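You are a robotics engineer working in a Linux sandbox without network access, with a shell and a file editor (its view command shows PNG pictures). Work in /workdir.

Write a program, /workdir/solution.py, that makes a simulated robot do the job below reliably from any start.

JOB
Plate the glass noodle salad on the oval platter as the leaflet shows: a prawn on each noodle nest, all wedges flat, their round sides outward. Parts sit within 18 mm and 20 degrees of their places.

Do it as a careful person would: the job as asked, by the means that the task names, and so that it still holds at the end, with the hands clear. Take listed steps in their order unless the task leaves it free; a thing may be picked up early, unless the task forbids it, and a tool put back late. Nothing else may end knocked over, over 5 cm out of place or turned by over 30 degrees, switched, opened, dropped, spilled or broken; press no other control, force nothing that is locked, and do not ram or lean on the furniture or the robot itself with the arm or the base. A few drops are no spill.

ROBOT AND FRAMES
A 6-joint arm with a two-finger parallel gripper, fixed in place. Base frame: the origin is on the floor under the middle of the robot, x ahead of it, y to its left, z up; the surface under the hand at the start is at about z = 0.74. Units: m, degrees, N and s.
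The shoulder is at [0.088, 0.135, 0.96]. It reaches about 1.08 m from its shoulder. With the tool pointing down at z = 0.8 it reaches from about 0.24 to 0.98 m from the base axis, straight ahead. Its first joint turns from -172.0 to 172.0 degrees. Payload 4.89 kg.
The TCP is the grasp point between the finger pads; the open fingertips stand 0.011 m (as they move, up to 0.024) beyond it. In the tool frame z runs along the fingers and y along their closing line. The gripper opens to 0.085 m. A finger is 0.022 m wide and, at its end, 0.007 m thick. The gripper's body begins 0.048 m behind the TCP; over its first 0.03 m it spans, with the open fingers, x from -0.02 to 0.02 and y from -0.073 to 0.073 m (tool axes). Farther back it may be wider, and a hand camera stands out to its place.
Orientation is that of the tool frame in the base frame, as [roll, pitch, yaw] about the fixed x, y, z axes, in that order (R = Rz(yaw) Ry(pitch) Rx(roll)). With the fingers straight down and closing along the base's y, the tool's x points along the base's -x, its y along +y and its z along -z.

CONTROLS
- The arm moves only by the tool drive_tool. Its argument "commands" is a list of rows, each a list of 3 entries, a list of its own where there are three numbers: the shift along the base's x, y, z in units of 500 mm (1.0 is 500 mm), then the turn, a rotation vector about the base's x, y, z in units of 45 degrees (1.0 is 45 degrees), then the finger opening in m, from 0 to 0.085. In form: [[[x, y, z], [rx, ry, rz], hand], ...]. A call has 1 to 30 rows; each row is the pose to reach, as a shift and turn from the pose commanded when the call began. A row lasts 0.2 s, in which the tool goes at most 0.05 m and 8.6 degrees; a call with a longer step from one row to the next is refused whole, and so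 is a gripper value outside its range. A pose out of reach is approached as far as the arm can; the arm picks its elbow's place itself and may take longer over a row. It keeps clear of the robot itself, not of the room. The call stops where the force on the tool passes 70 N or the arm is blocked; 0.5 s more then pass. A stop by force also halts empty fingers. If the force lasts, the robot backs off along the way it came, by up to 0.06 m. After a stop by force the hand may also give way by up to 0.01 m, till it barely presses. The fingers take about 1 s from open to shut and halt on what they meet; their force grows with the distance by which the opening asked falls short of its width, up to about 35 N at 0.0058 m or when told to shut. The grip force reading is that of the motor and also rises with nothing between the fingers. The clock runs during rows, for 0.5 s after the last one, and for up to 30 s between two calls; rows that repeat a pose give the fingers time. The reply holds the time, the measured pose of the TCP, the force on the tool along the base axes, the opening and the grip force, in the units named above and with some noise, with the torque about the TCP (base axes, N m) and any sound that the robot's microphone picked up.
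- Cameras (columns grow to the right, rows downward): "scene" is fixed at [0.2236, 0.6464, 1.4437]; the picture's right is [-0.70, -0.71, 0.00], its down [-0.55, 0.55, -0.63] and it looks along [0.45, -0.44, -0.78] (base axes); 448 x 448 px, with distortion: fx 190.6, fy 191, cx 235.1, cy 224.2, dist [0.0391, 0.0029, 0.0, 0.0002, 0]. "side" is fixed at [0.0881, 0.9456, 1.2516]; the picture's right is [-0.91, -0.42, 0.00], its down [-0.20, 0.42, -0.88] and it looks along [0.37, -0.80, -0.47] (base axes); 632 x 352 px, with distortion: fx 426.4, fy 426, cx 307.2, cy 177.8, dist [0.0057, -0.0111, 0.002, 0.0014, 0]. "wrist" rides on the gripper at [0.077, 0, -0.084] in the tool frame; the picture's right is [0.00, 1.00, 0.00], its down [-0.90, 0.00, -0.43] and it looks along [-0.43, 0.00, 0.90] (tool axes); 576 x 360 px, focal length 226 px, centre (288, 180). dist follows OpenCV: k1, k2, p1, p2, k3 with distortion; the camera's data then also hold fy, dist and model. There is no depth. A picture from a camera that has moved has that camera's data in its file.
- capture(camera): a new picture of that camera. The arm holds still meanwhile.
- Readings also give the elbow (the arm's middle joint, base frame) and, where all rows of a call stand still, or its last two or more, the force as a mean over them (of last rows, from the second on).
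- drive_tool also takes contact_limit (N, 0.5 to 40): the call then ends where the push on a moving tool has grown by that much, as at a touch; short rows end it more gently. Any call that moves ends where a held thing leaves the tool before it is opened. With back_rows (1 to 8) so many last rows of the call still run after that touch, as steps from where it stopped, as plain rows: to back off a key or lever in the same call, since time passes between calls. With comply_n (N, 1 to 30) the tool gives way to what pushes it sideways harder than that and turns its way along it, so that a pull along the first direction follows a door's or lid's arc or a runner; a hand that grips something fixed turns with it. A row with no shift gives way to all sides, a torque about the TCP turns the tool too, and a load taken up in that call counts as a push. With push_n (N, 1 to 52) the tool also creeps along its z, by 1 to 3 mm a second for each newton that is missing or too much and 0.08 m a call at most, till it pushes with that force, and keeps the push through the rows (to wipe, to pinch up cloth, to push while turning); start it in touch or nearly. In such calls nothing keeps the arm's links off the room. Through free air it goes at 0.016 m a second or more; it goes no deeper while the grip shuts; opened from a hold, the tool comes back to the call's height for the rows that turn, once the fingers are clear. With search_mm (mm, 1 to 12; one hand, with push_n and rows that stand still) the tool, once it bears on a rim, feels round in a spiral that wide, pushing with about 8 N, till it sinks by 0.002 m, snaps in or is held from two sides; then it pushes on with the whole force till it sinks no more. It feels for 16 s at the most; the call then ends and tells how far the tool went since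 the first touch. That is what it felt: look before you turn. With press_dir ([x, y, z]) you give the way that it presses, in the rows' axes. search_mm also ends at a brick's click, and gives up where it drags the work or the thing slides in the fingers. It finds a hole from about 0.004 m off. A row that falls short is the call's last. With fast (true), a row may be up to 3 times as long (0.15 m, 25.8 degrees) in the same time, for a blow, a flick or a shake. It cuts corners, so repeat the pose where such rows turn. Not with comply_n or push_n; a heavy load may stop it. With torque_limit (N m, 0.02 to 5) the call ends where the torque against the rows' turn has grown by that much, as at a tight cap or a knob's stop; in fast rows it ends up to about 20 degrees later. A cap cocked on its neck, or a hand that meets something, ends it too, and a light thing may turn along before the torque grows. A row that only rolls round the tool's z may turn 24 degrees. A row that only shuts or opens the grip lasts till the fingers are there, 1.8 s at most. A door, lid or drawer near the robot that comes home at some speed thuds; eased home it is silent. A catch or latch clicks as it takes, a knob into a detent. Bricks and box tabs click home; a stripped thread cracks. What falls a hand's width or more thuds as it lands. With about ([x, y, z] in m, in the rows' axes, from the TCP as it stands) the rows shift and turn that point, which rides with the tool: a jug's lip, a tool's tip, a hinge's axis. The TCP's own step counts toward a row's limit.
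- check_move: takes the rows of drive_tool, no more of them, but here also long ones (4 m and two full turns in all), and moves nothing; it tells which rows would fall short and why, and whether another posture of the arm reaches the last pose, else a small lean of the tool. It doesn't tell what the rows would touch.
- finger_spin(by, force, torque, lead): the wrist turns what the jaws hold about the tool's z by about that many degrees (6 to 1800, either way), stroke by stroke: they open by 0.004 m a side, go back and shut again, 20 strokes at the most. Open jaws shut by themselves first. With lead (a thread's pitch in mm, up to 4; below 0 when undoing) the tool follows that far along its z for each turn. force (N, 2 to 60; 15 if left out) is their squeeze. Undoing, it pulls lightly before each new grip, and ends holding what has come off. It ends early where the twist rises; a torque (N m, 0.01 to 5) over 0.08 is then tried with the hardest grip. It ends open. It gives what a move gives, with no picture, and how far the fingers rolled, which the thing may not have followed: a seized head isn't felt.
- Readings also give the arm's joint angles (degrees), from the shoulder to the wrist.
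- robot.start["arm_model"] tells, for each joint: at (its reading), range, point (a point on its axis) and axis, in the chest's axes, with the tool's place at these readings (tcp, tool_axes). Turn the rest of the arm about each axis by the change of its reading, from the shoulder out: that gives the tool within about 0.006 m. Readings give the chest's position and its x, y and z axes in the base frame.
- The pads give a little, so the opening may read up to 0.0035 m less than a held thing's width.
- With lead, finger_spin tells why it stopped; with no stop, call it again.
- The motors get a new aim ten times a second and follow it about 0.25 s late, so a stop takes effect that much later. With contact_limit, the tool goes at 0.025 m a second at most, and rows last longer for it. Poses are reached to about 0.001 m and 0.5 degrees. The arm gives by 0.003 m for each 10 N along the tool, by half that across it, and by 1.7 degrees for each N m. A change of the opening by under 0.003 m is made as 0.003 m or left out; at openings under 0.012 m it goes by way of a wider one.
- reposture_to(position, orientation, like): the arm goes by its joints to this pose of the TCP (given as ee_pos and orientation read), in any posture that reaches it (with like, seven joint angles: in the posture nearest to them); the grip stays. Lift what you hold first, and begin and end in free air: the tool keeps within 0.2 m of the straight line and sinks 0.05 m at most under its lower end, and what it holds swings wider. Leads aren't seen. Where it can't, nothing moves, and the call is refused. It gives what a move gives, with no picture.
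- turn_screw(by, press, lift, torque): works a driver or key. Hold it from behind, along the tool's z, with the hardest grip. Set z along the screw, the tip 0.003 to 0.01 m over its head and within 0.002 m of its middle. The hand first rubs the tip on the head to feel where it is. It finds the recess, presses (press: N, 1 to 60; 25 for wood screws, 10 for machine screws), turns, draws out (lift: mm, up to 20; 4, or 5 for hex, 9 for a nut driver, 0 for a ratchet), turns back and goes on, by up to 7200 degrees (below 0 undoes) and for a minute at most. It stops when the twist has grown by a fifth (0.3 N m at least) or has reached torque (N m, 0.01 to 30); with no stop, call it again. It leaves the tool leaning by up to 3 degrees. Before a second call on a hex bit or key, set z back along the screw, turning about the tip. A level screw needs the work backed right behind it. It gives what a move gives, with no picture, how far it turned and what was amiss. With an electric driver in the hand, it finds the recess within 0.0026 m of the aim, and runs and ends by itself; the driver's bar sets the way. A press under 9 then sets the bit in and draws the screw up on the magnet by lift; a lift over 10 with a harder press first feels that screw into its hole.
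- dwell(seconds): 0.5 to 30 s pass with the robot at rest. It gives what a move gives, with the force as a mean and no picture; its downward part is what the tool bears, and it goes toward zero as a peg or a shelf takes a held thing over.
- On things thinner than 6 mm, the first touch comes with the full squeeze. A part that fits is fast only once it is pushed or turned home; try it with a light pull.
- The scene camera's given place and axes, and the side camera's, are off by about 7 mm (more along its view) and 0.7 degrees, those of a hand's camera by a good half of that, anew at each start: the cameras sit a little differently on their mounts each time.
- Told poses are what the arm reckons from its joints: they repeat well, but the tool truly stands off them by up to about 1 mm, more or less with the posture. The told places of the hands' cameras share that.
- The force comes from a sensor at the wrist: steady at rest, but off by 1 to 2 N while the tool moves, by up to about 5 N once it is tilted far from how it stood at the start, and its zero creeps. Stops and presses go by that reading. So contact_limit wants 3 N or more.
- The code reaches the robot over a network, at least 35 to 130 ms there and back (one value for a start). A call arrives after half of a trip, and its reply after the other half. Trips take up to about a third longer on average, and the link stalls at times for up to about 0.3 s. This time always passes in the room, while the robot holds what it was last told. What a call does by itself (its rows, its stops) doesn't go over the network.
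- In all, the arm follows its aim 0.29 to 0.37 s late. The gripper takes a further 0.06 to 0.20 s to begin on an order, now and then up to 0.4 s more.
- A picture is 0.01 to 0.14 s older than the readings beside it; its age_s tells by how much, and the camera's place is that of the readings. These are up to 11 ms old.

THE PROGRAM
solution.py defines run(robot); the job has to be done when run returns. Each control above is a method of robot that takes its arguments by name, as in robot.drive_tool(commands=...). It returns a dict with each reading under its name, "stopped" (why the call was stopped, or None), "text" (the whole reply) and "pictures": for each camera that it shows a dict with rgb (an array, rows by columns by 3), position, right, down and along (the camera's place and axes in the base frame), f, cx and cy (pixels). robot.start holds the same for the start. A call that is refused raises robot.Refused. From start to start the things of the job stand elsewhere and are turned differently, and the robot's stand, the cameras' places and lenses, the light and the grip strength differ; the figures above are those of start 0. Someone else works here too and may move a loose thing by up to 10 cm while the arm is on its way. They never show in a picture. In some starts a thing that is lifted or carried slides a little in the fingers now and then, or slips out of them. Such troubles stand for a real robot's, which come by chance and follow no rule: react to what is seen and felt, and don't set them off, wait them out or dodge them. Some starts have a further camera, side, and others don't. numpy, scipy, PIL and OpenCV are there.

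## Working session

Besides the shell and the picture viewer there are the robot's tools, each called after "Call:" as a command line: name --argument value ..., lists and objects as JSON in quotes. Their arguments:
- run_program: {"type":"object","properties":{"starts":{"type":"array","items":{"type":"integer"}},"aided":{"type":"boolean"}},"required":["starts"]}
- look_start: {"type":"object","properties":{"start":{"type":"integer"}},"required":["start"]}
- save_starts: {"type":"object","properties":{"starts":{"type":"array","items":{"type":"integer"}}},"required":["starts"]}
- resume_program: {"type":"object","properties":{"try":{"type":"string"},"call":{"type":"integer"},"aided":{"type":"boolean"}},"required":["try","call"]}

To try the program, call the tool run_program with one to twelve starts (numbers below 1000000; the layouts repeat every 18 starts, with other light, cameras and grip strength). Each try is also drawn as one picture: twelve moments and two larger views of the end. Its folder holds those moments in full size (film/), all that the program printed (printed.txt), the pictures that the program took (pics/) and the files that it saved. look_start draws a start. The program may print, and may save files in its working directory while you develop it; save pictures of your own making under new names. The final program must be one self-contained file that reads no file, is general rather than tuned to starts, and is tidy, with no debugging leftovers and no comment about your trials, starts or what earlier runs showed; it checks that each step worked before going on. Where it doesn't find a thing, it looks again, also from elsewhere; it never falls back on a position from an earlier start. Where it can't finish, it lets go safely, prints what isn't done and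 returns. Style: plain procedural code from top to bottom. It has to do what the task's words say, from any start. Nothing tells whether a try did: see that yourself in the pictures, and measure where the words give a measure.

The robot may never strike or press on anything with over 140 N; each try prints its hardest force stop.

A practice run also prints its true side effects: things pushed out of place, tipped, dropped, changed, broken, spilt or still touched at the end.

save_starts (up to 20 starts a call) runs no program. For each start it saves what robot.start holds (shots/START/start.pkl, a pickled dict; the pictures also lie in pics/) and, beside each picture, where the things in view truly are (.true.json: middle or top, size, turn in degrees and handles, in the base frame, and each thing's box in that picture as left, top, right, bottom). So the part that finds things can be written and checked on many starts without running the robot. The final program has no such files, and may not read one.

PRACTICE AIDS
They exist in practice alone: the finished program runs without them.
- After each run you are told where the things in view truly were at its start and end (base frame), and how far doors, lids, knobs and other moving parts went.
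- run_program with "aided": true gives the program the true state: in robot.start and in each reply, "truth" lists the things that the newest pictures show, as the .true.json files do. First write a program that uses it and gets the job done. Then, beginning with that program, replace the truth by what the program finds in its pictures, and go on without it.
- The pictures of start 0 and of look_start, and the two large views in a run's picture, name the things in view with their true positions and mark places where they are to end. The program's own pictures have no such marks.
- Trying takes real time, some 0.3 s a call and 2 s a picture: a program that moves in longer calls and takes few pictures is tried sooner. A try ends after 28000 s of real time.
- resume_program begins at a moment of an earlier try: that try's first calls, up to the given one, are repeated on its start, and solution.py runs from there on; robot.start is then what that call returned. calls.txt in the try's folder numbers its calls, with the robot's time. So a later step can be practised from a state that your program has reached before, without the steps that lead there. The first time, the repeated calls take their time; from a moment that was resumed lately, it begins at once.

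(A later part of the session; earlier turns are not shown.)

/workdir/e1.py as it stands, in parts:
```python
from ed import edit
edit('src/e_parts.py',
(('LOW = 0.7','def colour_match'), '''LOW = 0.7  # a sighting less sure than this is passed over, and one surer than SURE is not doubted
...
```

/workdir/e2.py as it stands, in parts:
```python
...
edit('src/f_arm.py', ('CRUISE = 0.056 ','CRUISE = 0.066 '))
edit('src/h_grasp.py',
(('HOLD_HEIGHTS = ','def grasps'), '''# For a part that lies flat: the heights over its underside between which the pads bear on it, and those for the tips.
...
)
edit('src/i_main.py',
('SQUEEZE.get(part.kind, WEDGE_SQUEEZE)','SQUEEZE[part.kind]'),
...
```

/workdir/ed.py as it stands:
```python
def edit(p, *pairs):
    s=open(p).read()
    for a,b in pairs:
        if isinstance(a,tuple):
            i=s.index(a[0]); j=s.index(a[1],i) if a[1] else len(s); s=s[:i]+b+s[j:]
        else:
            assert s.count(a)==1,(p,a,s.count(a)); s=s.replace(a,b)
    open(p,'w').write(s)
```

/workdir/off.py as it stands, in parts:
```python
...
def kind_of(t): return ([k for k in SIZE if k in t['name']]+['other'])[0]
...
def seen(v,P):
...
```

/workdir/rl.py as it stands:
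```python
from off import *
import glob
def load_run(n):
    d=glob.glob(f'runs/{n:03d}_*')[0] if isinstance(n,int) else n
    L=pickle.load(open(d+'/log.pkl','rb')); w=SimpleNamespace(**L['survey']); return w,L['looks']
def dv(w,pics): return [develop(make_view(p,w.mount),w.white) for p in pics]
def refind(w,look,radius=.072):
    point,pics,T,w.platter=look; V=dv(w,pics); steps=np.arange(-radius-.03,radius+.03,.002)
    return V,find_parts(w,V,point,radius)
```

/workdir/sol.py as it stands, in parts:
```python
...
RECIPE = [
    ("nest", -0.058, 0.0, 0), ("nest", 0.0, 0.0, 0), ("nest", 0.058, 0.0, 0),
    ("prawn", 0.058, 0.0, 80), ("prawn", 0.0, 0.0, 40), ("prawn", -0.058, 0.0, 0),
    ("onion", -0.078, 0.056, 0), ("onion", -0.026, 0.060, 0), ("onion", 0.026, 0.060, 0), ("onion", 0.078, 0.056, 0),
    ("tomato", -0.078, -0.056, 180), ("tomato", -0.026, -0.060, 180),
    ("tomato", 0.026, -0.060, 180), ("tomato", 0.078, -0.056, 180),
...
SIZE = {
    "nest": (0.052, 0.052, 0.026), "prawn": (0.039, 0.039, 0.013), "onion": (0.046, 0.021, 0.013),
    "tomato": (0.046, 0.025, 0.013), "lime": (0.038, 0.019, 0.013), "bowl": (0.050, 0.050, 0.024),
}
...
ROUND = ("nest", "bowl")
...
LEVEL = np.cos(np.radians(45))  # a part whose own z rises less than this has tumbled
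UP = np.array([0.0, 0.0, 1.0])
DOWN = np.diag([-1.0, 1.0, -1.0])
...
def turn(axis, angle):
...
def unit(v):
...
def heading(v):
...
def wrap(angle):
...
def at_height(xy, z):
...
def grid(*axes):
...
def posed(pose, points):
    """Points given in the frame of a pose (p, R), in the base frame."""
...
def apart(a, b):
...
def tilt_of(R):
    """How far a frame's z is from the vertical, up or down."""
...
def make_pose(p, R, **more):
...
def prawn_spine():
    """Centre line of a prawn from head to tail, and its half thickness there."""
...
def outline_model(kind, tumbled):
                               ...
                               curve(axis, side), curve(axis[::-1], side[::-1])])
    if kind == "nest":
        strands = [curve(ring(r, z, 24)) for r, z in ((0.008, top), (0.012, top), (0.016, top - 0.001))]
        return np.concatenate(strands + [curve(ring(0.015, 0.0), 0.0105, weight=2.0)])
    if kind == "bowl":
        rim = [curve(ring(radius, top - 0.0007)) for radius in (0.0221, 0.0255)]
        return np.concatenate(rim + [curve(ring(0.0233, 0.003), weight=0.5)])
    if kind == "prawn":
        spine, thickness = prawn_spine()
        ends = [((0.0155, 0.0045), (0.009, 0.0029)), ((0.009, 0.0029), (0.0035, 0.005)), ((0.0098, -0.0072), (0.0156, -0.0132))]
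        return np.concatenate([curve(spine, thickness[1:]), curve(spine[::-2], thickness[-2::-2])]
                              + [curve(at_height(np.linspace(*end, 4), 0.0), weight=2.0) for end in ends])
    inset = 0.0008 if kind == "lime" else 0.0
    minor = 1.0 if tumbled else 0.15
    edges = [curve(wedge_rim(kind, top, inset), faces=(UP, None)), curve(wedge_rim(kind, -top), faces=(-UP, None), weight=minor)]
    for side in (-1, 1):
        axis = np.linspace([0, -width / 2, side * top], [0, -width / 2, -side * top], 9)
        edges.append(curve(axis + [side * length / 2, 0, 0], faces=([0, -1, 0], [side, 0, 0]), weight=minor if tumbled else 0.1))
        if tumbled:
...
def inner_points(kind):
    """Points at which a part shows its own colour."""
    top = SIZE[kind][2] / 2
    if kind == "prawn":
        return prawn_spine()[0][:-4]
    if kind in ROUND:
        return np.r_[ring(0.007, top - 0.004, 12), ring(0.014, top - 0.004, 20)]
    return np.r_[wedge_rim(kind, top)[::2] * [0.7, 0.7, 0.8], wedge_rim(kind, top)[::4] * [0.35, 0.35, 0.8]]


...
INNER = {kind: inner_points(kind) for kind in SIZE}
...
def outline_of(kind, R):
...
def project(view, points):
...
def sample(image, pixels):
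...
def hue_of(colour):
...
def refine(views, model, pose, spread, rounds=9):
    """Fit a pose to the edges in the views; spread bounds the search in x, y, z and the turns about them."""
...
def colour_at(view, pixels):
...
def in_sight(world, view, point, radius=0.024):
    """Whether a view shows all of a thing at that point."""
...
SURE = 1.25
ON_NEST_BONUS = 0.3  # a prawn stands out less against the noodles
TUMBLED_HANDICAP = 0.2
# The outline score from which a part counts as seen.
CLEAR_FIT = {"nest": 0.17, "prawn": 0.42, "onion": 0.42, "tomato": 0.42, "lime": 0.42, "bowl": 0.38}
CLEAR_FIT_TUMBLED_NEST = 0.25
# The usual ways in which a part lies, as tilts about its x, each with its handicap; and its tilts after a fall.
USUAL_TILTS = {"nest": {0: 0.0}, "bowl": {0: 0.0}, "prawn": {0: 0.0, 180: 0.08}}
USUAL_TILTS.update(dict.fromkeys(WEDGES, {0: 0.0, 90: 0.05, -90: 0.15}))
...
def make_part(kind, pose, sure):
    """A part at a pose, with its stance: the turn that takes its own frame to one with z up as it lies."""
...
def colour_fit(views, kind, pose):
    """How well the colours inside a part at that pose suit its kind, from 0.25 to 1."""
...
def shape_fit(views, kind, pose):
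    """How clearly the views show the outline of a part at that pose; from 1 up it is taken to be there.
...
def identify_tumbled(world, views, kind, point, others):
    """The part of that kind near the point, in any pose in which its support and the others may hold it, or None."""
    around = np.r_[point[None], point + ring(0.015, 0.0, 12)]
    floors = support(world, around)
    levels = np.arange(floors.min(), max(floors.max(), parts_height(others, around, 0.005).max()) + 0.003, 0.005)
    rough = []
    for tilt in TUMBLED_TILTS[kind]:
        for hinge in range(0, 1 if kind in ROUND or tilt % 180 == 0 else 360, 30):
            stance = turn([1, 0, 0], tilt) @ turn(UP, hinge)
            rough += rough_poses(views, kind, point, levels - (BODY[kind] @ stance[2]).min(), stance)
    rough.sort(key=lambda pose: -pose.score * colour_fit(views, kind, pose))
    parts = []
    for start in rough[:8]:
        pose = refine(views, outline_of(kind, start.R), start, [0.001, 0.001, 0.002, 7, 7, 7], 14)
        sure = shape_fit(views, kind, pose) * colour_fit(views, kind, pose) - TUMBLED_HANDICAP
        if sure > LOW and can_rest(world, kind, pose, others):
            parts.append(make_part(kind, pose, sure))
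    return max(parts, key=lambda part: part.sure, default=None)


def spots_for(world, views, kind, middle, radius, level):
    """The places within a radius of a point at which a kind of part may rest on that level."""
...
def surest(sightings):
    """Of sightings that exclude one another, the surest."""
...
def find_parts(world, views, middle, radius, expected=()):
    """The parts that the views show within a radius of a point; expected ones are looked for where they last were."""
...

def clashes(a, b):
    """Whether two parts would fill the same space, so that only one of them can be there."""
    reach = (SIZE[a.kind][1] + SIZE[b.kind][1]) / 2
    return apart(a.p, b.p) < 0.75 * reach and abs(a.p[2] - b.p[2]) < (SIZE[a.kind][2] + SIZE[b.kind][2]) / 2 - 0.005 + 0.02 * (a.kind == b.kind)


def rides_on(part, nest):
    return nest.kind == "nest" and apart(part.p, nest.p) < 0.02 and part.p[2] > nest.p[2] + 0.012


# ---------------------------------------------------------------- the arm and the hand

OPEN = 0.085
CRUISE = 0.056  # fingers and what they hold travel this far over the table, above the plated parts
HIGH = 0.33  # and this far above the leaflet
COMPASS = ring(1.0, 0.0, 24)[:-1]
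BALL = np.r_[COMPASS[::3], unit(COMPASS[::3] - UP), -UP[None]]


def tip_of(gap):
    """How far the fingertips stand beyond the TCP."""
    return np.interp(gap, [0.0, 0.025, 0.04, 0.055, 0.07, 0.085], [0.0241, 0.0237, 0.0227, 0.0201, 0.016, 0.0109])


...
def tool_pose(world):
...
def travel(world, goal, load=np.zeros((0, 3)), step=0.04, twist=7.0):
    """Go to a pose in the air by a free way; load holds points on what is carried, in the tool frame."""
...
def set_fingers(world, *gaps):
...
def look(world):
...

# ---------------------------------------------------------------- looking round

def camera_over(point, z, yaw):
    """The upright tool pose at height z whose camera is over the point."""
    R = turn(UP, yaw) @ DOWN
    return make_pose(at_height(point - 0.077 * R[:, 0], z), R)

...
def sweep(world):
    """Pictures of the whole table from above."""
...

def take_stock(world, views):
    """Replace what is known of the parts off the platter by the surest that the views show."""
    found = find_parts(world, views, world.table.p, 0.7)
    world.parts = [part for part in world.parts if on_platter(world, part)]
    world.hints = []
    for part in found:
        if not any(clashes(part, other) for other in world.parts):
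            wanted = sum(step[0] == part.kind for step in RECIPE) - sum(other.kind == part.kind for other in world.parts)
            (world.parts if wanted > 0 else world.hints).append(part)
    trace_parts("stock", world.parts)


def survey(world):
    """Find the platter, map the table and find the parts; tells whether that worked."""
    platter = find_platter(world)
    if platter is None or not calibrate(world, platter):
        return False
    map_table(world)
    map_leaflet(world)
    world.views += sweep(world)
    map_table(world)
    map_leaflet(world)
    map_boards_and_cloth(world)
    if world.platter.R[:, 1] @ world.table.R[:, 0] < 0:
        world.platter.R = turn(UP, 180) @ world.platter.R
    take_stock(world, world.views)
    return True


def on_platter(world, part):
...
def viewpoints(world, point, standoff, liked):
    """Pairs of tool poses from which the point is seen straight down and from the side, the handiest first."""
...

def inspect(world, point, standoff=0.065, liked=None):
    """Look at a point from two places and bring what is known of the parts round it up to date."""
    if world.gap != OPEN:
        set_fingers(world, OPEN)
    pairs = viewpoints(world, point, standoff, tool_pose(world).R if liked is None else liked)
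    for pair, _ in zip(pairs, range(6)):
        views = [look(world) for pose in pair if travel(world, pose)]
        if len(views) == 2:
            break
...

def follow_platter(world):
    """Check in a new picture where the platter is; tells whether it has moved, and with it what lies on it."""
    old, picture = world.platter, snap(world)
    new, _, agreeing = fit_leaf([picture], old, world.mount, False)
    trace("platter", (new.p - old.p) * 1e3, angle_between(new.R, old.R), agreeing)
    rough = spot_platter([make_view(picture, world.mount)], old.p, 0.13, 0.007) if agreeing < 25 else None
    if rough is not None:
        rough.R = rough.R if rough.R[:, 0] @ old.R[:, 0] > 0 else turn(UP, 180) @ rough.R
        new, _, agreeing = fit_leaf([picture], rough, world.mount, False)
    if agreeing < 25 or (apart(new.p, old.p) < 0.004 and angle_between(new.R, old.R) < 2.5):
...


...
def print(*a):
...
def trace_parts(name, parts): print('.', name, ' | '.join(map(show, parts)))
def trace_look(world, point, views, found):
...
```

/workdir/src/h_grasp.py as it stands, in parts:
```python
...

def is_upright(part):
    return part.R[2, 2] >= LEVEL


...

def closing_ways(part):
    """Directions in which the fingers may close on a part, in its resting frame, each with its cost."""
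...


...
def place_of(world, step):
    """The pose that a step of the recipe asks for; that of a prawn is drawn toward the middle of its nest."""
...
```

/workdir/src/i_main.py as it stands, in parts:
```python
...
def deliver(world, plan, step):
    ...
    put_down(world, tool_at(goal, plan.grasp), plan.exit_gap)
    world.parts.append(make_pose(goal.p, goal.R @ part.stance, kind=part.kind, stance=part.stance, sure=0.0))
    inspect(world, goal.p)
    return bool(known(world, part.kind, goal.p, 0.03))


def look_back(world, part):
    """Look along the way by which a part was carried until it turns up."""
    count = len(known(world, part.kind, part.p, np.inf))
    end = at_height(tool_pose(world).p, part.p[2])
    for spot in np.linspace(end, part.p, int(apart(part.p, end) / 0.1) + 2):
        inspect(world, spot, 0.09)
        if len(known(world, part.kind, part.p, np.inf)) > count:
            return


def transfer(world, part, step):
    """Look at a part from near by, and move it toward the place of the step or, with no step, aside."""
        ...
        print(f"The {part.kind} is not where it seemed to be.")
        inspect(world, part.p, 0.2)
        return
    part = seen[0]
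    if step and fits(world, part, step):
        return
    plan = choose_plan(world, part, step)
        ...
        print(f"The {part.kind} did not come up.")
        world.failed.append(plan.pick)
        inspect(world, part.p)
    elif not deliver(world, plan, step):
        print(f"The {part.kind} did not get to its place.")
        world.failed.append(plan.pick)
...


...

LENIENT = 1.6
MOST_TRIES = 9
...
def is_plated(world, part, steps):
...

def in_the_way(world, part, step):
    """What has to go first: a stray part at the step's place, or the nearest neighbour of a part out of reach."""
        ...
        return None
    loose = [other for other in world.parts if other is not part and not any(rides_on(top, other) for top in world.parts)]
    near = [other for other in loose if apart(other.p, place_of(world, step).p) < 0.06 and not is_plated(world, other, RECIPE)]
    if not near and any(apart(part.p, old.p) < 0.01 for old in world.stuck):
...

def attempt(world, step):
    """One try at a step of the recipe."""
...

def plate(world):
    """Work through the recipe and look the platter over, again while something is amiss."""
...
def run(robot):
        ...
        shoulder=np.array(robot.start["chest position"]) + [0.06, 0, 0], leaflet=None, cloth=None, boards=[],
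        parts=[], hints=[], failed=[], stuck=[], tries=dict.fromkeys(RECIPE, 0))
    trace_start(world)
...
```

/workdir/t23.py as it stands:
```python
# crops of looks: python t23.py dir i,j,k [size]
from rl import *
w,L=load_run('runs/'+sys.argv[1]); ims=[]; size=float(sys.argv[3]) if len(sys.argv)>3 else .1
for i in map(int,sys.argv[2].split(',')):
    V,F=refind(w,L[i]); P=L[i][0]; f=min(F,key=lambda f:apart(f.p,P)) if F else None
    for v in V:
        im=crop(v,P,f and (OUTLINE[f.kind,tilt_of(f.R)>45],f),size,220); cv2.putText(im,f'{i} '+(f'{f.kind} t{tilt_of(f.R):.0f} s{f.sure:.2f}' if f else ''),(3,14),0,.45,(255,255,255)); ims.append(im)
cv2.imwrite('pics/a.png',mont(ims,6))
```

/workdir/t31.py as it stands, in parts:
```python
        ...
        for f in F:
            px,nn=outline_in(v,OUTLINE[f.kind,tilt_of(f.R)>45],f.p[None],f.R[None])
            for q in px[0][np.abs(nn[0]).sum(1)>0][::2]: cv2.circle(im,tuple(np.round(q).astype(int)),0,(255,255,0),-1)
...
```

View /workdir/pics/a.png

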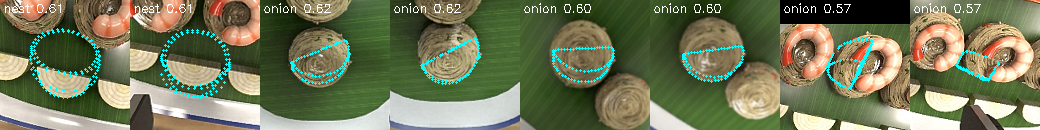

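```bash
cd /workdir && grep -oh "prawn\[[^|]*F s[^|]*" runs/01[1-4]*/trace.txt | sort | uniq -c | sort -rn | head -30; cat > e3.py <<'EOF'
from ed import edit
edit('src/e_parts.py',
('TUMBLED_HANDICAP = 0.2\n','TUMBLED_BONUS = 0.1  # and a tumbled part is only looked for where one is missed\n'),
('CLEAR_FIT_TUMBLED_NEST = 0.25','CLEAR_FIT_TUMBLED_NEST = 0.24'),
(' - TUMBLED_HANDICAP',' + TUMBLED_BONUS'),
(('def clashes',None),'''def clashes(a, b):
    """Whether two parts would fill the same space, so that only one of them can be there."""
    _, width, height = np.add(SIZE[a.kind], SIZE[b.kind]) / 2
    return apart(a.p, b.p) < 0.75 * width and abs(a.p[2] - b.p[2]) < height - 0.005 + 0.01 * (a.kind == b.kind)


def rides_on(part, nest):
    return nest.kind == "nest" and apart(part.p, nest.p) < 0.02 and part.p[2] > nest.p[2] + 0.012


def is_covered(part, others):
    return any(apart(other.p, part.p) < 0.022 and other.p[2] > part.p[2] + 0.01 for other in others)


def is_upright(part):
    return part.R[2, 2] >= LEVEL


def is_standing(part):
    return abs(part.R[2, 2]) < LEVEL


'''))
edit('src/h_grasp.py', (('def is_upright','def closing_ways'),''))
edit('src/g_survey.py',
(('def take_stock','def survey'),'''def is_missing(world, kind):
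    return sum(part.kind == kind for part in world.parts) < sum(step[0] == kind for step in RECIPE)


def take_stock(world, views):
    """Replace what is known of the parts that lie about by the surest that the views show; gives the other sightings."""
    found = find_parts(world, views, world.table.p, 0.7)
    world.parts = [part for part in world.parts if on_platter(world, part) or not is_upright(part)]
    others = []
    for part in found:
        if not any(clashes(part, other) for other in world.parts):
            (world.parts if is_missing(world, part.kind) else others).append(part)
    trace_parts("stock", world.parts)
    return others


'''),
(('def inspect','def follow_platter'),'''def find_tumbled(world, views, point, radius, found, sought):
    """Tumbled parts: those known at the point that are not found for sure, and missing ones of the sought kind."""
    clear = [part for part in found if part.sure > SURE]
    doubts = [(part.kind, part.p) for part in world.parts if apart(part.p, point) < DIRECT and not is_covered(part, clear)]
    if sought and sum(part.kind == sought and not any(clashes(part, old) for old in world.parts) for part in clear) == 0:
        levels = world.table.p[2] + np.array([0.005, 0.02, 0.04])
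        doubts += [(sought, spot) for level in levels for spot in spots_for(world, views, sought, point, radius, level)]
    tried, tumbled = [], []
    for kind, spot in doubts:
        explained = any(apart(spot, part.p) < 0.012 and (part.kind == kind or spot[2] < part.p[2] + 0.015) for part in clear)
        if not (explained or any(kind == other and apart(spot, old) < 0.008 for other, old in tried)):
            tried.append((kind, spot))
            if all(in_sight(world, view, spot) for view in views):
                others = [part for part in clear + world.parts if part.kind != kind or apart(part.p, spot) > 0.02]
                tumbled.append(identify_tumbled(world, views, kind, spot, others))
    return [part for part in surest(tumbled) if all(part.sure > other.sure + 0.3 for other in found if clashes(part, other))]


def update_parts(world, views, point, radius, sought):
    """Bring what is known of the parts round a point up to date; gives the doubtful sightings of the sought kind.

    Only a part that should lie right at the point is struck off when it is not seen.
    """
    def in_view(part, rule):
        return apart(part.p, point) < radius and rule(in_sight(world, view, part.p) for view in views)

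    def is_gone(part):
        glimpsed = part.sure > 1 and any(other.kind == part.kind and apart(other.p, part.p) < 0.004 for other in found)
        return apart(part.p, point) < DIRECT and in_view(part, all) and not (glimpsed or is_covered(part, found))

    found = find_parts(world, views, point, radius, [part for part in world.parts if in_view(part, all)])
    found = surest(found + find_tumbled(world, views, point, radius, found, sought))
    trace_look(world, point, views, found)
    world.parts = [part for part in world.parts if not is_gone(part)]
    for part in found:
        rivals = [other for other in world.parts if clashes(part, other)]
        better = in_view(part, all) and not is_covered(part, found) and (part.sure > SURE or apart(part.p, point) < DIRECT)
        if part.sure > 1 and in_view(part, any) and (better or not rivals):
            world.parts = [other for other in world.parts if not clashes(part, other)] + [part]
    return [part for part in found if part.kind == sought and not any(clashes(part, other) for other in world.parts)]


def inspect(world, point, standoff=0.065, liked=None, sought=None):
    """Look at a point from two places and update the parts round it; gives the doubtful sightings of the sought kind."""
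    if world.gap != OPEN:
        set_fingers(world, OPEN)
    pairs = viewpoints(world, point, standoff, tool_pose(world).R if liked is None else liked)
    for pair, _ in zip(pairs, range(6)):
        views = [look(world) for pose in pair if travel(world, pose)]
        if len(views) == 2:
            return update_parts(world, views, point, 0.02 + 0.8 * standoff, sought)
    return []


def hunt(world, kind, points, standoff, liked=None):
    """Look at one point after another, and closely at doubtful sightings, while a part of that kind is missing."""
    for point in points:
        for hint in inspect(world, point, standoff, liked, kind)[:2] if is_missing(world, kind) else ():
            if is_missing(world, kind):
                inspect(world, hint.p, sought=kind)


'''),
('''# ---------------------------------------------------------------- looking round

''','''# ---------------------------------------------------------------- looking round

DIRECT = 0.03  # a look is trusted in full this far round its aim


'''))
edit('src/i_main.py',
('''    world.parts.append(make_pose(goal.p, goal.R @ part.stance, kind=part.kind, stance=part.stance, sure=0.0))
''','''    world.parts.append(make_part(part.kind, make_pose(goal.p, goal.R @ part.stance), 0.0))
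'''),
(('def look_back','def transfer'),'''def look_back(world, part):
    """Look along the way by which a part was carried until it turns up."""
    end = at_height(tool_pose(world).p, part.p[2])
    hunt(world, part.kind, np.linspace(end, part.p, int(apart(part.p, end) / 0.1) + 2), 0.09)


'''),
('        inspect(world, part.p, 0.2)\n','        hunt(world, part.kind, [part.p], 0.2)\n        hunt(world, part.kind, [part.p], 0.09)\n'),
('    if step and fits(world, part, step):\n','    if step and (is_done(world, step) or not is_spare(world, part, step)):\n'),
('''        world.failed.append(plan.pick)
        inspect(world, part.p)
''','''        world.failed.append(plan.pick)
        inspect(world, part.p)
        hunt(world, part.kind, [part.p], 0.09)
'''),
(('LENIENT = 1.6','def in_the_way'),'''# How far a part may be off its place, in units of 8 mm and 10 degrees: when just set, later on, and at the most.
STRICT, FAIR, LENIENT = 1.0, 1.35, 1.6
MOST_TRIES = 12


def fits(world, part, step, slack):
    """Whether a part lies as a step of the recipe asks."""
    place = place_of(world, step)
    turned = 0 if part.kind in ROUND else abs(wrap(heading(part.R[:, 0]) - heading(place.R[:, 0])))
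    return (part.kind == step[0] and apart(part.p, place.p) < 0.008 * slack and abs(part.p[2] - place.p[2]) < 0.007
            and turned < 10 * slack and is_upright(part) and tilt_of(part.R) < 11 * slack)


def is_done(world, step):
    """Whether a step is seen to be done; less is asked of it once it has been tried a few times."""
    slack = world.slack if world.tries[step] < 3 else LENIENT
    return any(part.sure > 0 and fits(world, part, step, slack) for part in world.parts)


def is_due(world, step):
    """Whether a step is still to be tried; a prawn waits for its nest."""
    ready = step[0] != "prawn" or is_done(world, ("nest", *step[1:3], 0))
    return ready and world.tries[step] < MOST_TRIES and not is_done(world, step)


def is_spare(world, part, step):
    """Whether a part has no place of its own on the platter, unless that of the step."""
    return not any(fits(world, part, other, LENIENT) for other in RECIPE if other != step)


def spare_parts(world, step):
    """The parts that are free for a step, the nearest first and those that could not be gripped last."""
    spare = [part for part in world.parts if part.kind == step[0] and is_spare(world, part, step)]
    place = place_of(world, step)
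    return sorted(spare, key=lambda part: apart(part.p, place.p) + sum(apart(part.p, old.p) < 0.01 for old in world.stuck))


def search(world, step):
    """Look for a missing part: on the platter, over the whole table, at doubtful sightings, and from lower down."""
    kind = step[0]
    print(f"Looking for another {kind}.")
    hunt(world, kind, [place_of(world, step).p], 0.09, turn(UP, 90) @ tool_pose(world).R)
    if spare_parts(world, step):
        return
    hints = [part.p for part in take_stock(world, sweep(world)) if part.kind == kind]
    hunt(world, kind, hints[:4], 0.065)
    hunt(world, kind, posed(world.platter, grid([-0.1, 0.0, 0.1], [-0.04, 0.04], [0.015])), 0.09)
    spots = posed(world.table, grid(np.arange(world.near + 0.08, 0.45, 0.14), np.arange(-0.5, 0.6, 0.2), [0.015]))
    for spot in spots[np.hypot(spots[:, 0], spots[:, 1]) < 1.05]:
        hunt(world, kind, [spot], 0.15, turn(UP, heading(spot)) @ DOWN)


'''),
('not any(rides_on(top, other) for top in world.parts)]','not is_covered(other, world.parts)]'),
('and not is_plated(world, other, RECIPE)]','and is_spare(world, other, None)]'),
(('def plate','def run'),'''def look_over(world):
    """Make sure of every step by new pictures; a nest under its prawn is vouched for by that prawn."""
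    for part in world.parts:
        if on_platter(world, part) and not is_covered(part, world.parts):
            part.sure = 0.0
    for step in RECIPE:
        if not is_done(world, step):
            inspect(world, place_of(world, step).p, 0.075, turn(UP, heading(world.platter.p)) @ DOWN)


def plate(world):
    """Work through the recipe and look the platter over, again while something is amiss."""
    for _ in range(5):
        for step in RECIPE:
            while is_due(world, step):
                attempt(world, step)
        world.slack = FAIR
        look_over(world)
        if not any(is_due(world, step) for step in RECIPE):
            return


'''),
('parts=[], hints=[], failed=[]','parts=[], slack=STRICT, failed=[]'),
)
EOF
python e3.py; cat src/*.py > sol.py; python -c "import sol"; python -m pyflakes sol.py 2>&1 | head; sed -i 's/OUTLINE\[f.kind,tilt_of(f.R)>45\]/outline_of(f.kind,f.R)/' t12.py t23.py t31.py; sed -i "/is_standing(p): out.append/d" t14.py; cat t11.py | head -30
```

```text
      1 prawn[743, 146, 747] y-107 t0F s0.98 err[-4, 0, 0],1,t0 
      1 prawn[570, 126, 779] y-54 t0F s1.20 err[-4, -2, 0],1,t0 
      1 prawn[542, 395, 778] y39 t0F s1.14 err[5, -4, -1],5,t0 
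      1 prawn[542, 395, 778] y27 t0F s0.86 err[5, -4, -1],-7,t0
      1 prawn[541, 395, 778] y-143 t0F s0.83 err[4, -4, -1],-177,t0 
      1 prawn[514, 61, 752] y-7 t0F s0.76 err[3, 4, -27],3,t0 
      1 prawn[509, 52, 778] y-6 t0F s0.99 err[-2, -5, -1],4,t0 
      1 prawn[509, 52, 778] y-4 t0F s1.04 err[-2, -5, -1],6,t0 
      1 prawn[509, 51, 778] y-9 t0F s1.01 err[-2, -6, -1],1,t0
      1 prawn[507, 174, 778] y153 t0F s0.78 err[-3, 2, -1],-118,t0 
      1 prawn[499, 380, 753] y60 t0F s1.42 err[0, 1, 0],-1,t180
      1 prawn[499, 380, 753] y59 t0F s1.41 err[0, 1, 0],-2,t180 
      1 prawn[498, 380, 753] y58 t0F s1.42 err[-1, 1, 0],-3,t180 
      1 prawn[498, 379, 753] y61 t0F s1.36 err[-1, 0, 0],-0,t180
      1 prawn[484, 107, 779] y-161 t0F s0.75 err[1, -1, 0],150,t0
      1 prawn[474, 401, 753] y36 t0F s0.95 err[6, -1, -25],1,t60
      1 prawn[455, 476, 778] y23 t0F s1.00 err[0, -5, -1],71,t0 
      1 prawn[423, 440, 752] y23 t0F s0.77
      1 prawn[397, 405, 778] y40 t0F s1.07 err[2, -3, -1],2,t0 
python3.13: No module named pyflakes
from off import *
def draw_world(w,res=.003,parts=()):
    xs,ys=np.arange(.6,-.35,-res),np.arange(.85,-.8,-res)
    P=sheet(w.table,xs,ys)+[0,0,.008]
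    im,_=mosaic(w.views,P,lambda v,px:sample(v.picture['rgb'],px)); im=im[...,::-1].astype(np.uint8).copy()
    for m,c in [(support(w,P)>w.table.p[2]+.001,(0,255,255)),(furniture(w,P,0.0)>0,(0,0,255))]:
        im[m&~ndimage.binary_erosion(m)]=c
    for q in parts:
        l=local(w.table,posed(q,BODY[q.kind])); px=np.c_[(ys[0]-l[:,1])/res,(xs[0]-l[:,0])/res]
        cv2.polylines(im,[cv2.convexHull(px.round().astype(np.int32))],True,(255,255,0)); cv2.putText(im,q.kind[0],tuple(px.max(0).astype(int)),0,.4,(255,255,255))
    return im
def world_of(s,log=False):
    D,plat,V,C,white=load(s); t0=time.time()
    sp=spot_platter([make_view(p) for p in D['start']['pictures'].values()],np.array([.3,.15,.746]),.8,.02)
    s2=spot_platter([make_view(D['survey'][1]['pictures']['wrist'])],sp.p,.06,.005)
    p2,m,n=fit_leaf([r['pictures']['wrist'] for r in D['survey']],s2,np.zeros(6),True)
    w=SimpleNamespace(platter=plat,views=V,cloth=None,boards=[],leaflet=None,parts=[])
    t1=time.time(); map_table(w); map_leaflet(w); t2=time.time(); map_boards_and_cloth(w)
    if log: print(s,round(sp.score,2),((sp.p-plat.p)[:2]*1e3).round(),round(s2.score,2),((p2.p-plat.p)[:2]*1e3).round(),n,(rim_white(V,plat)-white).round(2),'hd',round(heading(w.table.R[:,0]),1),np.round([w.near,w.far,w.right,w.left],2),'lf',w.leaflet and round(w.leaflet.score,2),[(b.half*2e3).round() for b in w.boards],np.round([t1-t0,t2-t1,time.time()-t2],1))
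    return D,w,C
if __name__=='__main__':
    ims=[]
    for s in range(18):
        D,w,C=world_of(s,True); ims.append(draw_world(w,.004))
    cv2.imwrite('pics/a.png',mont(ims,4))
```

```bash
cd /workdir && export OMP_NUM_THREADS=1 OPENBLAS_NUM_THREADS=1; grep -H "F s1\.[012]" runs/01[1-4]*/trace.txt | cut -c1-230; time python t17.py runs/014_start31 runs/014_start20 runs/014_start25 2>&1 | cut -c1-150 | tail -60
```

```text
runs/011_start30/trace.txt:. look31 lime[426, 354, 752] y-131 t0 s1.51 | lime[455, 386, 752] y-133 t0 s1.79 err[-1, 0, 0],-1,t0 | tomato[373, 354, 752] y139 t0 s1.81 err[0, 0, 0],1,t0 | onion[453, 401, 752] y-56 t0 s0.74 | prawn[3
runs/014_start25/trace.txt:. look23 tomato[512, 159, 752] y86 t0 s1.49 err[0, 1, 0],0,t0 | tomato[520, 211, 752] y87 t0 s1.82 err[0, 1, 0],0,t0 | prawn[570, 126, 779] y-54 t0F s1.20 err[-4, -2, 0],1,t0 | prawn[578, 187, 779] y-87 
runs/014_start31/trace.txt:. look29 tomato[454, 35, 752] y92 t0 s1.90 err[-1, 0, 0],1,t0 | tomato[448, 86, 752] y92 t0 s1.88 err[-1, -1, 0],1,t0 | nest[504, 59, 758] y0 t0 s1.16 err[-6, 1, -1],0,t0 | prawn[509, 51, 778] y-9 t0F s1
runs/014_start31/trace.txt:. look47 tomato[454, 35, 752] y92 t0 s1.53 err[-1, 0, 0],1,t0 | lime[488, -3, 752] y-179 t0 s1.69 | prawn[509, 52, 778] y-4 t0F s1.04 err[-2, -5, -1],6,t0 | tomato[448, 86, 752] y92 t0 s1.74 err[-1, -1, 
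runs/014_start32/trace.txt:. look37 prawn[497, 438, 778] y-4 t0 s1.72 err[1, -1, -1],2,t0 | onion[522, 501, 752] y-45 t0 s1.52 err[2, 1, 0],0,t0 | onion[558, 463, 752] y-45 t0 s1.27 err[1, 0, 0],-0,t0 | prawn[455, 476, 778] y23 t0
runs/014_start32/trace.txt:. look38 tomato[513, 343, 752] y136 t0 s1.34 err[1, -1, 0],1,t0 | lime[565, 340, 752] y-133 t0 s1.53 err[1, 0, 0],2,t0 | prawn[542, 395, 778] y39 t0F s1.14 err[5, -4, -1],5,t0 | lime[596, 371, 752] y-135
time/look 0.8845293227728311
miss prawn runs/014_start31 6 0.001
prawn runs/014_start31 8 0.001 [-0.4 -0.2 -0.7  0.5  0.   0.7]
tomato runs/014_start31 27 0.05 [-0.7 -1.9 -0.2 -0.1  0.   1. ]
miss prawnup runs/014_start31 39 0.064
miss prawnup runs/014_start31 46 0.064
miss lime runs/014_start31 48 0.032
miss prawnup runs/014_start31 53 0.064
miss lime runs/014_start31 55 0.032
miss prawnup runs/014_start31 60 0.064
miss lime runs/014_start31 62 0.032
nest runs/014_start20 0 0.001 [ 0.   1.5 -1.2  0.  20.9  1.5]
nest runs/014_start20 9 0.058 [-3.5  1.8 -0.1  0.   0.   1.6]
tomato runs/014_start20 25 0.05 [-2.1 -0.9  0.4 -0.3  0.   0.9]
prawnup runs/014_start20 33 0.062 [-1.7  0.8 -0.1 45.5  0.   1. ]
miss prawn runs/014_start20 36 0.044
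miss prawn runs/014_start20 37 0.029
tomato runs/014_start25 29 0.052 [-0.2  0.7  0.2  0.1  0.   0.9]
prawnup runs/014_start25 38 0.039 [-0.5  1.4 -0.3 11.   0.   1.4]
prawnup runs/014_start25 39 0.066 [  0.3   2.2  -0.3 -35.9   0.    0.9]
prawnup runs/014_start25 45 0.039 [-0.3  1.7 -0.3 10.2  0.   1.4]
miss prawnup runs/014_start25 46 0.066
nest 21 med [-0.5  0.7 -0.3  0.   0.   1.8] sd [1.4 0.9 0.3 0.  4.4 0.1] sure pct [1.49 1.57 1.79]
prawn 10 med [-0.4  0.1 -0.5  0.9  0.   1.5] sd [0.6 0.7 0.4 1.7 0.1 0.3] sure pct [0.72 1.2  1.54]
prawnup 25 med [-0.9  0.1 -0.3  1.   0.   1.4] sd [ 0.7  0.7  0.3 11.9  0.   0.2] sure pct [0.91 1.15 1.38]
onion 61 med [-0.8 -0.1  0.2  0.4  0.   1.6] sd [0.7 0.8 0.2 0.5 0.  0.2] sure pct [1.1  1.26 1.56]
nestcov 14 med [-1.1 -0.8 -0.5  0.   0.   1.1] sd [2.8 3.  0.2 0.  0.  0.2] sure pct [0.8  0.87 1.09]
tomato 69 med [-0.7 -0.3  0.2  0.4  0.   1.6] sd [0.7 1.  0.3 0.6 0.  0.2] sure pct [0.91 1.24 1.61]
lime 12 med [-0.2  0.1  0.2  0.6  0.   1.6] sd [0.6 0.9 0.2 0.9 0.  0.2] sure pct [1.39 1.5  1.61]
real	1m13.607s
user	2m14.087s
sys	0m3.026s
```

```bash
cd /workdir && export OMP_NUM_THREADS=1 OPENBLAS_NUM_THREADS=1; grep -E "look(6|7|8|9|47|48) " runs/014_start31/trace.txt | cut -c1-330; grep -E "look0 " runs/014_start20/trace.txt | cut -c1-200; python t23.py 014_start31 6,8,48 .16; cp pics/a.png pics/b.png; python t23.py 014_start20 0 .12; python - <<'EOF'
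import cv2,numpy as np
a=cv2.imread('/workdir/pics/b.png'); b=cv2.imread('/workdir/pics/a.png')
b=np.pad(b,((0,0),(0,max(0,a.shape[1]-b.shape[1])),(0,0)))[:,:a.shape[1]]
cv2.imwrite('/workdir/pics/a.png',np.r_[a,b])
EOF
```

```text
. look6 
. look7 prawn[265, -8, 746] y151 t0 s1.26 err[0, 0, -1],2,t0 | tomato[328, 166, 746] y-41 t0 s1.71 err[-1, -1, 0],0,t0
. look8 prawn[265, -8, 746] y150 t0 s0.72 err[0, 0, -1],1,t0
. look9 prawn[510, 56, 778] y-11 t0 s1.76 err[-1, -1, -1],-1,t0 | nest[506, 115, 758] y0 t0 s1.84 err[-2, 0, -1],-0,t0
. look47 tomato[454, 35, 752] y92 t0 s1.53 err[-1, 0, 0],1,t0 | lime[488, -3, 752] y-179 t0 s1.69 | prawn[509, 52, 778] y-4 t0F s1.04 err[-2, -5, -1],6,t0 | tomato[448, 86, 752] y92 t0 s1.74 err[-1, -1, 0],1,t0
. look48 onion[566, 37, 752] y-88 t0 s1.75 err[-1, 0, 0],1,t0 | lime[534, -3, 752] y-179 t0 s1.67 err[-1, 0, 0],0,t0 | prawn[514, 61, 752] y-7 t0F s0.76 err[3, 4, -27],3,t0 | lime[488, -3, 752] y-178 t0 s1.82 | onion[569, 90, 752] y-89 t0 s1.74 err[-1, -1, 0],0,t0
. look0 nest[338, -144, 762] y2 t21 s1.51 err[0, 1, -1],0,t0
```

View /workdir/pics/a.png

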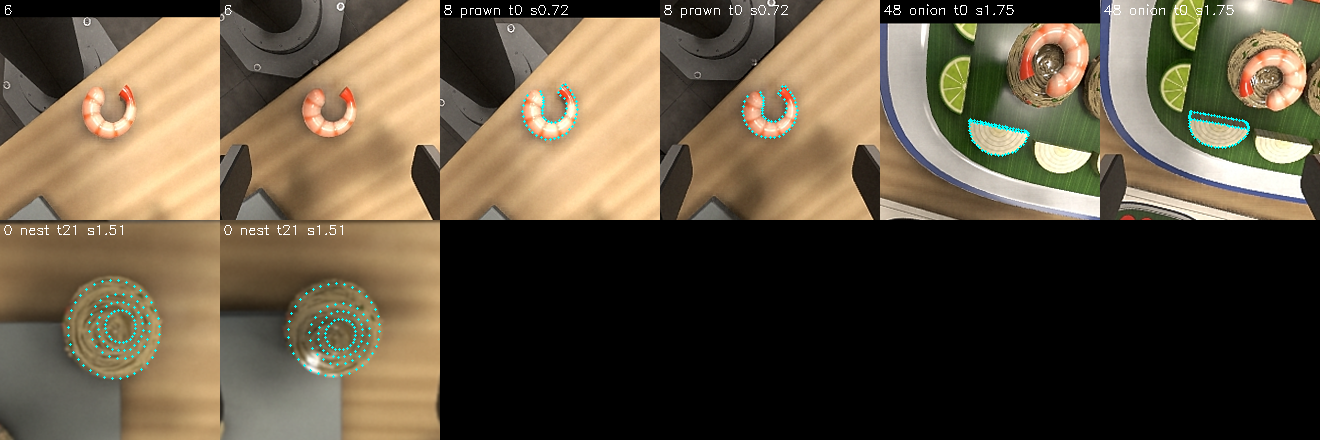

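```bash
cd /workdir && export OMP_NUM_THREADS=1 OPENBLAS_NUM_THREADS=1; cat > t37.py <<'EOF'
# colour and shape scores at the true poses of flat parts, direct looks
from rl import *
import glob
E={}
for d in sorted(glob.glob('runs/01[14]_*')):
    w,L=load_run(d)
    for i,(point,pics,T,w.platter) in enumerate(L):
        for t in T or []:
            k=kind_of(t); P=np.array(t['centre'])
            if k=='other' or apart(P,point)>.01 or t['tilt']>3: continue
            if k=='nest' and any('prawn' in u['name'] and apart(np.array(u['centre']),P)<.02 for u in T): continue
            V=dv(w,pics); f=refine(V,outline_of(k,np.eye(3)),make_pose(P,turn(UP,t['yaw'])),[.001,.001,.0003,0,0,2])
            c=[np.median(colour_at(v,project(v,posed(f,INNER[k]))),0) for v in V]
            rgb=[np.median(sample(v.picture['rgb'],project(v,posed(f,INNER[k]))),0) for v in V]
            E.setdefault(k,[]).append((colour_fit(V,k,f),shape_fit(V,k,f),d[5:],i,np.round([hue_of(x) for x in c],2).tolist(),np.array(rgb).astype(int).tolist()))
for k,e in E.items():
    print(k,len(e),'hue',np.percentile([h[0] for x in e for h in x[4]],[0,2,50,98,100]),'str',np.percentile([h[1] for x in e for h in x[4]],[0,2,50,98,100]))
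    for x in sorted(e,key=lambda x:x[0]*x[1])[:5]: print('   ',round(x[0],2),round(x[1],2),*x[2:])
EOF
python t37.py
```

```text
nest 90 hue [64.         65.11340088 67.99499893 69.86099762 70.51999664] str [0.25999999 0.28999999 0.31999999 0.36000001 0.38999999]
    1.0 1.58 014_start20 0 [[68.69999694824219, 0.33000001311302185], [67.51000213623047, 0.3100000023841858]] [[140, 121, 83], [121, 105, 71]]
    1.0 1.69 014_start34 6 [[69.22000122070312, 0.3199999928474426], [69.7699966430664, 0.3499999940395355]] [[182, 161, 113], [151, 129, 89]]
    1.0 1.7 014_start25 3 [[67.43000030517578, 0.3199999928474426], [68.37000274658203, 0.3100000023841858]] [[127, 110, 78], [136, 119, 85]]
    1.0 1.71 011_start35 1 [[69.16999816894531, 0.3499999940395355], [66.41999816894531, 0.3499999940395355]] [[127, 111, 76], [92, 78, 54]]
    1.0 1.72 014_start28 0 [[69.73999786376953, 0.30000001192092896], [66.88999938964844, 0.3199999928474426]] [[158, 132, 94], [113, 93, 66]]
prawn 103 hue [ 25.77000046  27.17599964  30.86999989  68.91600266 107.36000061] str [0.07       0.111      0.36000001 0.49000001 0.52999997]
    0.25 1.32 014_start31 6 [[81.27999877929688, 0.07000000029802322], [62.54999923706055, 0.12999999523162842]] [[255, 244, 218], [254, 232, 200]]
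    1.0 0.69 014_start22 85 [[31.459999084472656, 0.41999998688697815], [30.40999984741211, 0.4699999988079071]] [[135, 82, 58], [146, 89, 66]]
    1.0 0.7 014_start22 94 [[30.450000762939453, 0.4000000059604645], [30.700000762939453, 0.46000000834465027]] [[137, 92, 71], [124, 73, 54]]
    1.0 0.71 014_start22 86 [[30.0, 0.4099999964237213], [29.09000015258789, 0.4699999988079071]] [[138, 91, 69], [126, 79, 59]]
    1.0 0.71 014_start22 123 [[30.510000228881836, 0.41999998688697815], [29.8799991607666, 0.49000000953674316]] [[136, 83, 61], [151, 89, 65]]
onion 127 hue [-174.49000549   63.65120132   73.60499954  125.11759903  177.96000671] str [0.03       0.05       0.15000001 0.20999999 0.22      ]
    1.0 1.3 014_start25 13 [[73.83000183105469, 0.14000000059604645], [72.81999969482422, 0.17000000178813934]] [[209, 196, 166], [165, 154, 126]]
    1.0 1.31 014_start32 17 [[-160.33999633789062, 0.05000000074505806], [73.20999908447266, 0.18000000715255737]] [[254, 254, 244], [169, 152, 120]]
    1.0 1.33 011_start35 19 [[59.72999954223633, 0.05000000074505806], [70.08000183105469, 0.2199999988079071]] [[240, 231, 214], [132, 121, 94]]
    1.0 1.34 011_start35 21 [[72.30000305175781, 0.07999999821186066], [71.30000305175781, 0.2199999988079071]] [[206, 200, 179], [131, 120, 90]]
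    1.0 1.34 014_start19 15 [[79.04000091552734, 0.10000000149011612], [68.44000244140625, 0.20999999344348907]] [[240, 229, 198], [159, 142, 111]]
tomato 120 hue [17.         21.14859978 32.23999977 42.46039932 44.11999893] str [0.25999999 0.45340001 1.05999994 1.46220004 1.54999995]
    1.0 1.37 014_start20 27 [[34.31999969482422, 0.699999988079071], [28.239999771118164, 0.9399999976158142]] [[211, 110, 72], [180, 71, 41]]
    1.0 1.38 014_start32 25 [[27.81999969482422, 0.7300000190734863], [27.170000076293945, 0.9800000190734863]] [[234, 108, 75], [169, 61, 34]]
    1.0 1.39 014_start20 29 [[30.34000015258789, 0.7699999809265137], [26.670000076293945, 0.9599999785423279]] [[232, 110, 74], [172, 67, 38]]
    1.0 1.4 011_start18 51 [[29.950000762939453, 0.7900000214576721], [29.079999923706055, 1.0399999618530273]] [[191, 86, 58], [131, 48, 27]]
    1.0 1.41 014_start31 27 [[33.150001525878906, 0.6600000262260437], [25.530000686645508, 1.0099999904632568]] [[250, 123, 92], [183, 65, 37]]
lime 30 hue [95.66999817 95.84179672 97.24499893 99.177603   99.91000366] str [0.40000001 0.49180001 0.89499998 1.16459996 1.22000003]
    1.0 1.46 014_start32 31 [[98.30000305175781, 0.4000000059604645], [97.05000305175781, 0.8999999761581421]] [[245, 247, 154], [125, 132, 48]]
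    1.0 1.52 011_start35 39 [[97.93000030517578, 0.5], [95.86000061035156, 0.9599999785423279]] [[143, 150, 89], [107, 115, 41]]
    1.0 1.55 014_start31 31 [[98.62000274658203, 0.5699999928474426], [98.48999786376953, 0.6200000047683716]] [[227, 242, 129], [181, 188, 97]]
    1.0 1.55 014_start34 31 [[98.05000305175781, 0.49000000953674316], [95.8499984741211, 1.1399999856948853]] [[229, 243, 137], [132, 146, 42]]
    1.0 1.64 014_start22 199 [[99.91000366210938, 0.550000011920929], [95.94999694824219, 1.100000023841858]] [[168, 176, 98], [119, 128, 38]]
```

```bash
cd /workdir && export OMP_NUM_THREADS=1 OPENBLAS_NUM_THREADS=1; python - <<'EOF'
from ed import edit
edit('src/b_shapes.py',('''        return prawn_spine()[0][:-4]
''','''        spine, thickness = prawn_spine()
        return np.concatenate([(spine + side * thickness[:, None] * unit(spine))[:-4] for side in (-0.6, 0, 0.6)])
'''))
edit('src/e_parts.py',('"prawn": {0: 0.0, 180: 0.08}','"prawn": {0: 0.0, 180: 0.12}'))
EOF
cat src/*.py > sol.py; sed -i 's/np.round(\[hue_of(x) for x in c\],2).tolist()/np.round(np.array([hue_of(x) for x in c],float),2).tolist()/; s/x\[0\]\*x\[1\])\[:5\]/x[0])[:3]/' t37.py; python t37.py | grep -A3 prawn; (python t12.py 0 1 2 3 4 5 6 7 8 > o1.txt 2>&1 &  python t12.py 9 10 11 12 13 14 15 16 17 > o2.txt 2>&1; wait); cut -c1-260 o1.txt o2.txt
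```

```text
prawn 103 hue [26.29  28.436 30.795 36.621 49.75 ] str [0.19  0.27  0.4   0.489 0.5  ]
    1.0 1.52 011_start18 6 [[29.99, 0.44], [30.23, 0.44]] [[175, 115, 91], [159, 108, 83]]
    1.0 1.5 011_start18 7 [[28.98, 0.4], [29.53, 0.44]] [[190, 136, 109], [160, 106, 84]]
    1.0 1.47 011_start18 9 [[30.77, 0.3], [29.3, 0.44]] [[247, 183, 152], [158, 105, 83]]
0 17 +lime:1.46t27
1 14 +lime:1.59
2 23 nest e[-1.  0.  0.] dy0 t0/0 s0.93 | +lime:1.52 | +bowl:1.17
3 22 +lime:1.45 | +bowl:1.24
4 18 MISS prawn [0.499 0.076 0.747] | +bowl:1.67 | +lime:1.50
5 19 +lime:1.54 | +bowl:1.31
6 19 +bowl:1.49 | +lime:1.47
7 19 +lime:1.47
8 19 +lime:1.34
nest [0.93 1.08 1.37 1.58]
prawn [1.04 1.05 1.15 1.45]
tomato [1.05 1.12 1.34 1.5 ]
onion [1.33 1.42 1.56 1.62]
lime [1.43 1.47 1.59 1.6 ]
9 17 +lime:1.51 | +bowl:1.35
10 15 +lime:1.52 | +bowl:1.39
11 15 +bowl:1.57 | +lime:1.40
12 19 nest e[-0.  3.  0.] dy0 t0/0 s0.83 | +lime:1.61 | +bowl:1.19
13 17 +bowl:1.63 | +lime:1.44
14 20 prawn e[-0.  1. -0.] dy5 t0/0 s0.94 | tomato e[1. 2. 0.] dy-0 t0/0 s0.92 | +lime:1.47 | +bowl:1.19
15 22 +bowl:1.42 | +lime:1.37
16 15 +lime:1.48
17 17 +bowl:1.28t17 | +lime:1.25t90
nest [0.83 0.97 1.21 1.58]
prawn [0.94 0.98 1.21 1.43]
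tomato [0.92 1.1  1.37 1.48]
onion [1.26 1.37 1.47 1.55]
lime [1.53 1.54 1.56 1.59]
```

```bash
cd /workdir && export OMP_NUM_THREADS=1 OPENBLAS_NUM_THREADS=1; cat > t38.py <<'EOF'
# stock taking on the logged surveys, against the stock of the run
from rl import *
import glob,sol
from multiprocessing import Pool
sol.trace_parts=lambda *a:None
def one(d):
    w,L=load_run(d); old=w.parts; w.parts=[]; V=dv(w,w.pictures); H=take_stock(w,V); out=[]
    for o in old:
        m=[p for p in w.parts if p.kind==o.kind and apart(p.p,o.p)<.012]
        if not m: out.append(f'LOST {o.kind} {o.p.round(3)} s{o.sure:.2f}')
        elif abs(tilt_of(m[0].R)-tilt_of(o.R))>6 or m[0].R[2,2]<-.5: out.append(f'{o.kind} t{tilt_of(o.R):.0f}->{tilt_of(m[0].R):.0f} {m[0].R[2,2]<-.5}')
    out+=[f'NEW {p.kind} {p.p.round(3)} s{p.sure:.2f}' for p in w.parts if not any(p.kind==o.kind and apart(p.p,o.p)<.012 for o in old)]
    return f"{d[5:]} n{len(w.parts)} "+' '.join(f"{k[0]}{min([p.sure for p in w.parts if p.kind==k],default=0):.2f}" for k in SIZE)+f" hint {H and (H[0].kind,round(float(H[0].sure),2))} "+' | '.join(out)
with Pool(2) as p: print('\n'.join(p.map(one,sorted(sum((glob.glob(f'runs/{a}*') for a in sys.argv[1:]),[])),1)))
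EOF
time python t38.py 011 012 014
```

```text
011_start18 n17 n1.03 p1.14 o1.15 t1.38 l1.36 b1.27 hint [] 
011_start27 n17 n1.52 p1.17 o1.28 t1.28 l1.49 b1.26 hint ('onion', 0.84) 
011_start30 n17 n1.34 p1.15 o1.43 t0.81 l1.53 b1.25 hint [] 
011_start35 n17 n1.01 p1.00 o1.51 t1.19 l1.10 b1.33 hint ('nest', 0.77) 
012_start36 n16 n0.71 p0.73 o0.83 t0.96 l1.06 b1.29 hint [] bowl t22->4 False
012_start53 n15 n0.99 p0.84 o1.10 t1.00 l0.93 b1.12 hint [] 
012_start54 n16 n0.91 p0.93 o0.82 t1.19 l1.15 b1.16 hint [] 
012_start71 n17 n0.99 p1.01 o1.11 t1.03 l1.10 b1.21 hint [] 
012_start72 n17 n0.84 p0.88 o1.11 t1.30 l1.16 b1.13 hint [] 
012_start90 n17 n0.92 p0.87 o1.40 t1.30 l1.28 b1.27 hint [] 
014_start19 n17 n0.73 p0.92 o0.96 t0.82 l1.17 b1.00 hint [] 
014_start20 n17 n1.14 p0.88 o1.22 t1.26 l1.23 b1.19 hint [] 
014_start22 n17 n0.97 p1.08 o1.15 t1.15 l1.22 b1.00 hint [] 
014_start23 n17 n1.34 p1.08 o1.17 t1.41 l1.35 b1.29 hint [] 
014_start25 n17 n1.65 p1.14 o1.49 t1.38 l1.49 b1.36 hint ('onion', 0.79) 
014_start28 n17 n1.44 p1.34 o1.58 t1.22 l1.44 b1.22 hint [] 
014_start29 n17 n1.21 p1.22 o1.07 t1.30 l1.33 b1.36 hint ('nest', 0.75) 
014_start31 n17 n1.16 p0.94 o1.52 t1.32 l1.39 b1.32 hint [] 
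014_start32 n17 n1.02 p1.20 o0.82 t1.24 l1.61 b1.38 hint [] 
014_start33 n17 n1.08 p1.00 o1.04 t1.15 l1.27 b1.25 hint [] 
014_start34 n17 n1.27 p1.03 o1.35 t1.16 l1.40 b1.15 hint [] 
real	4m54.381s
user	9m10.523s
sys	0m15.509s
```

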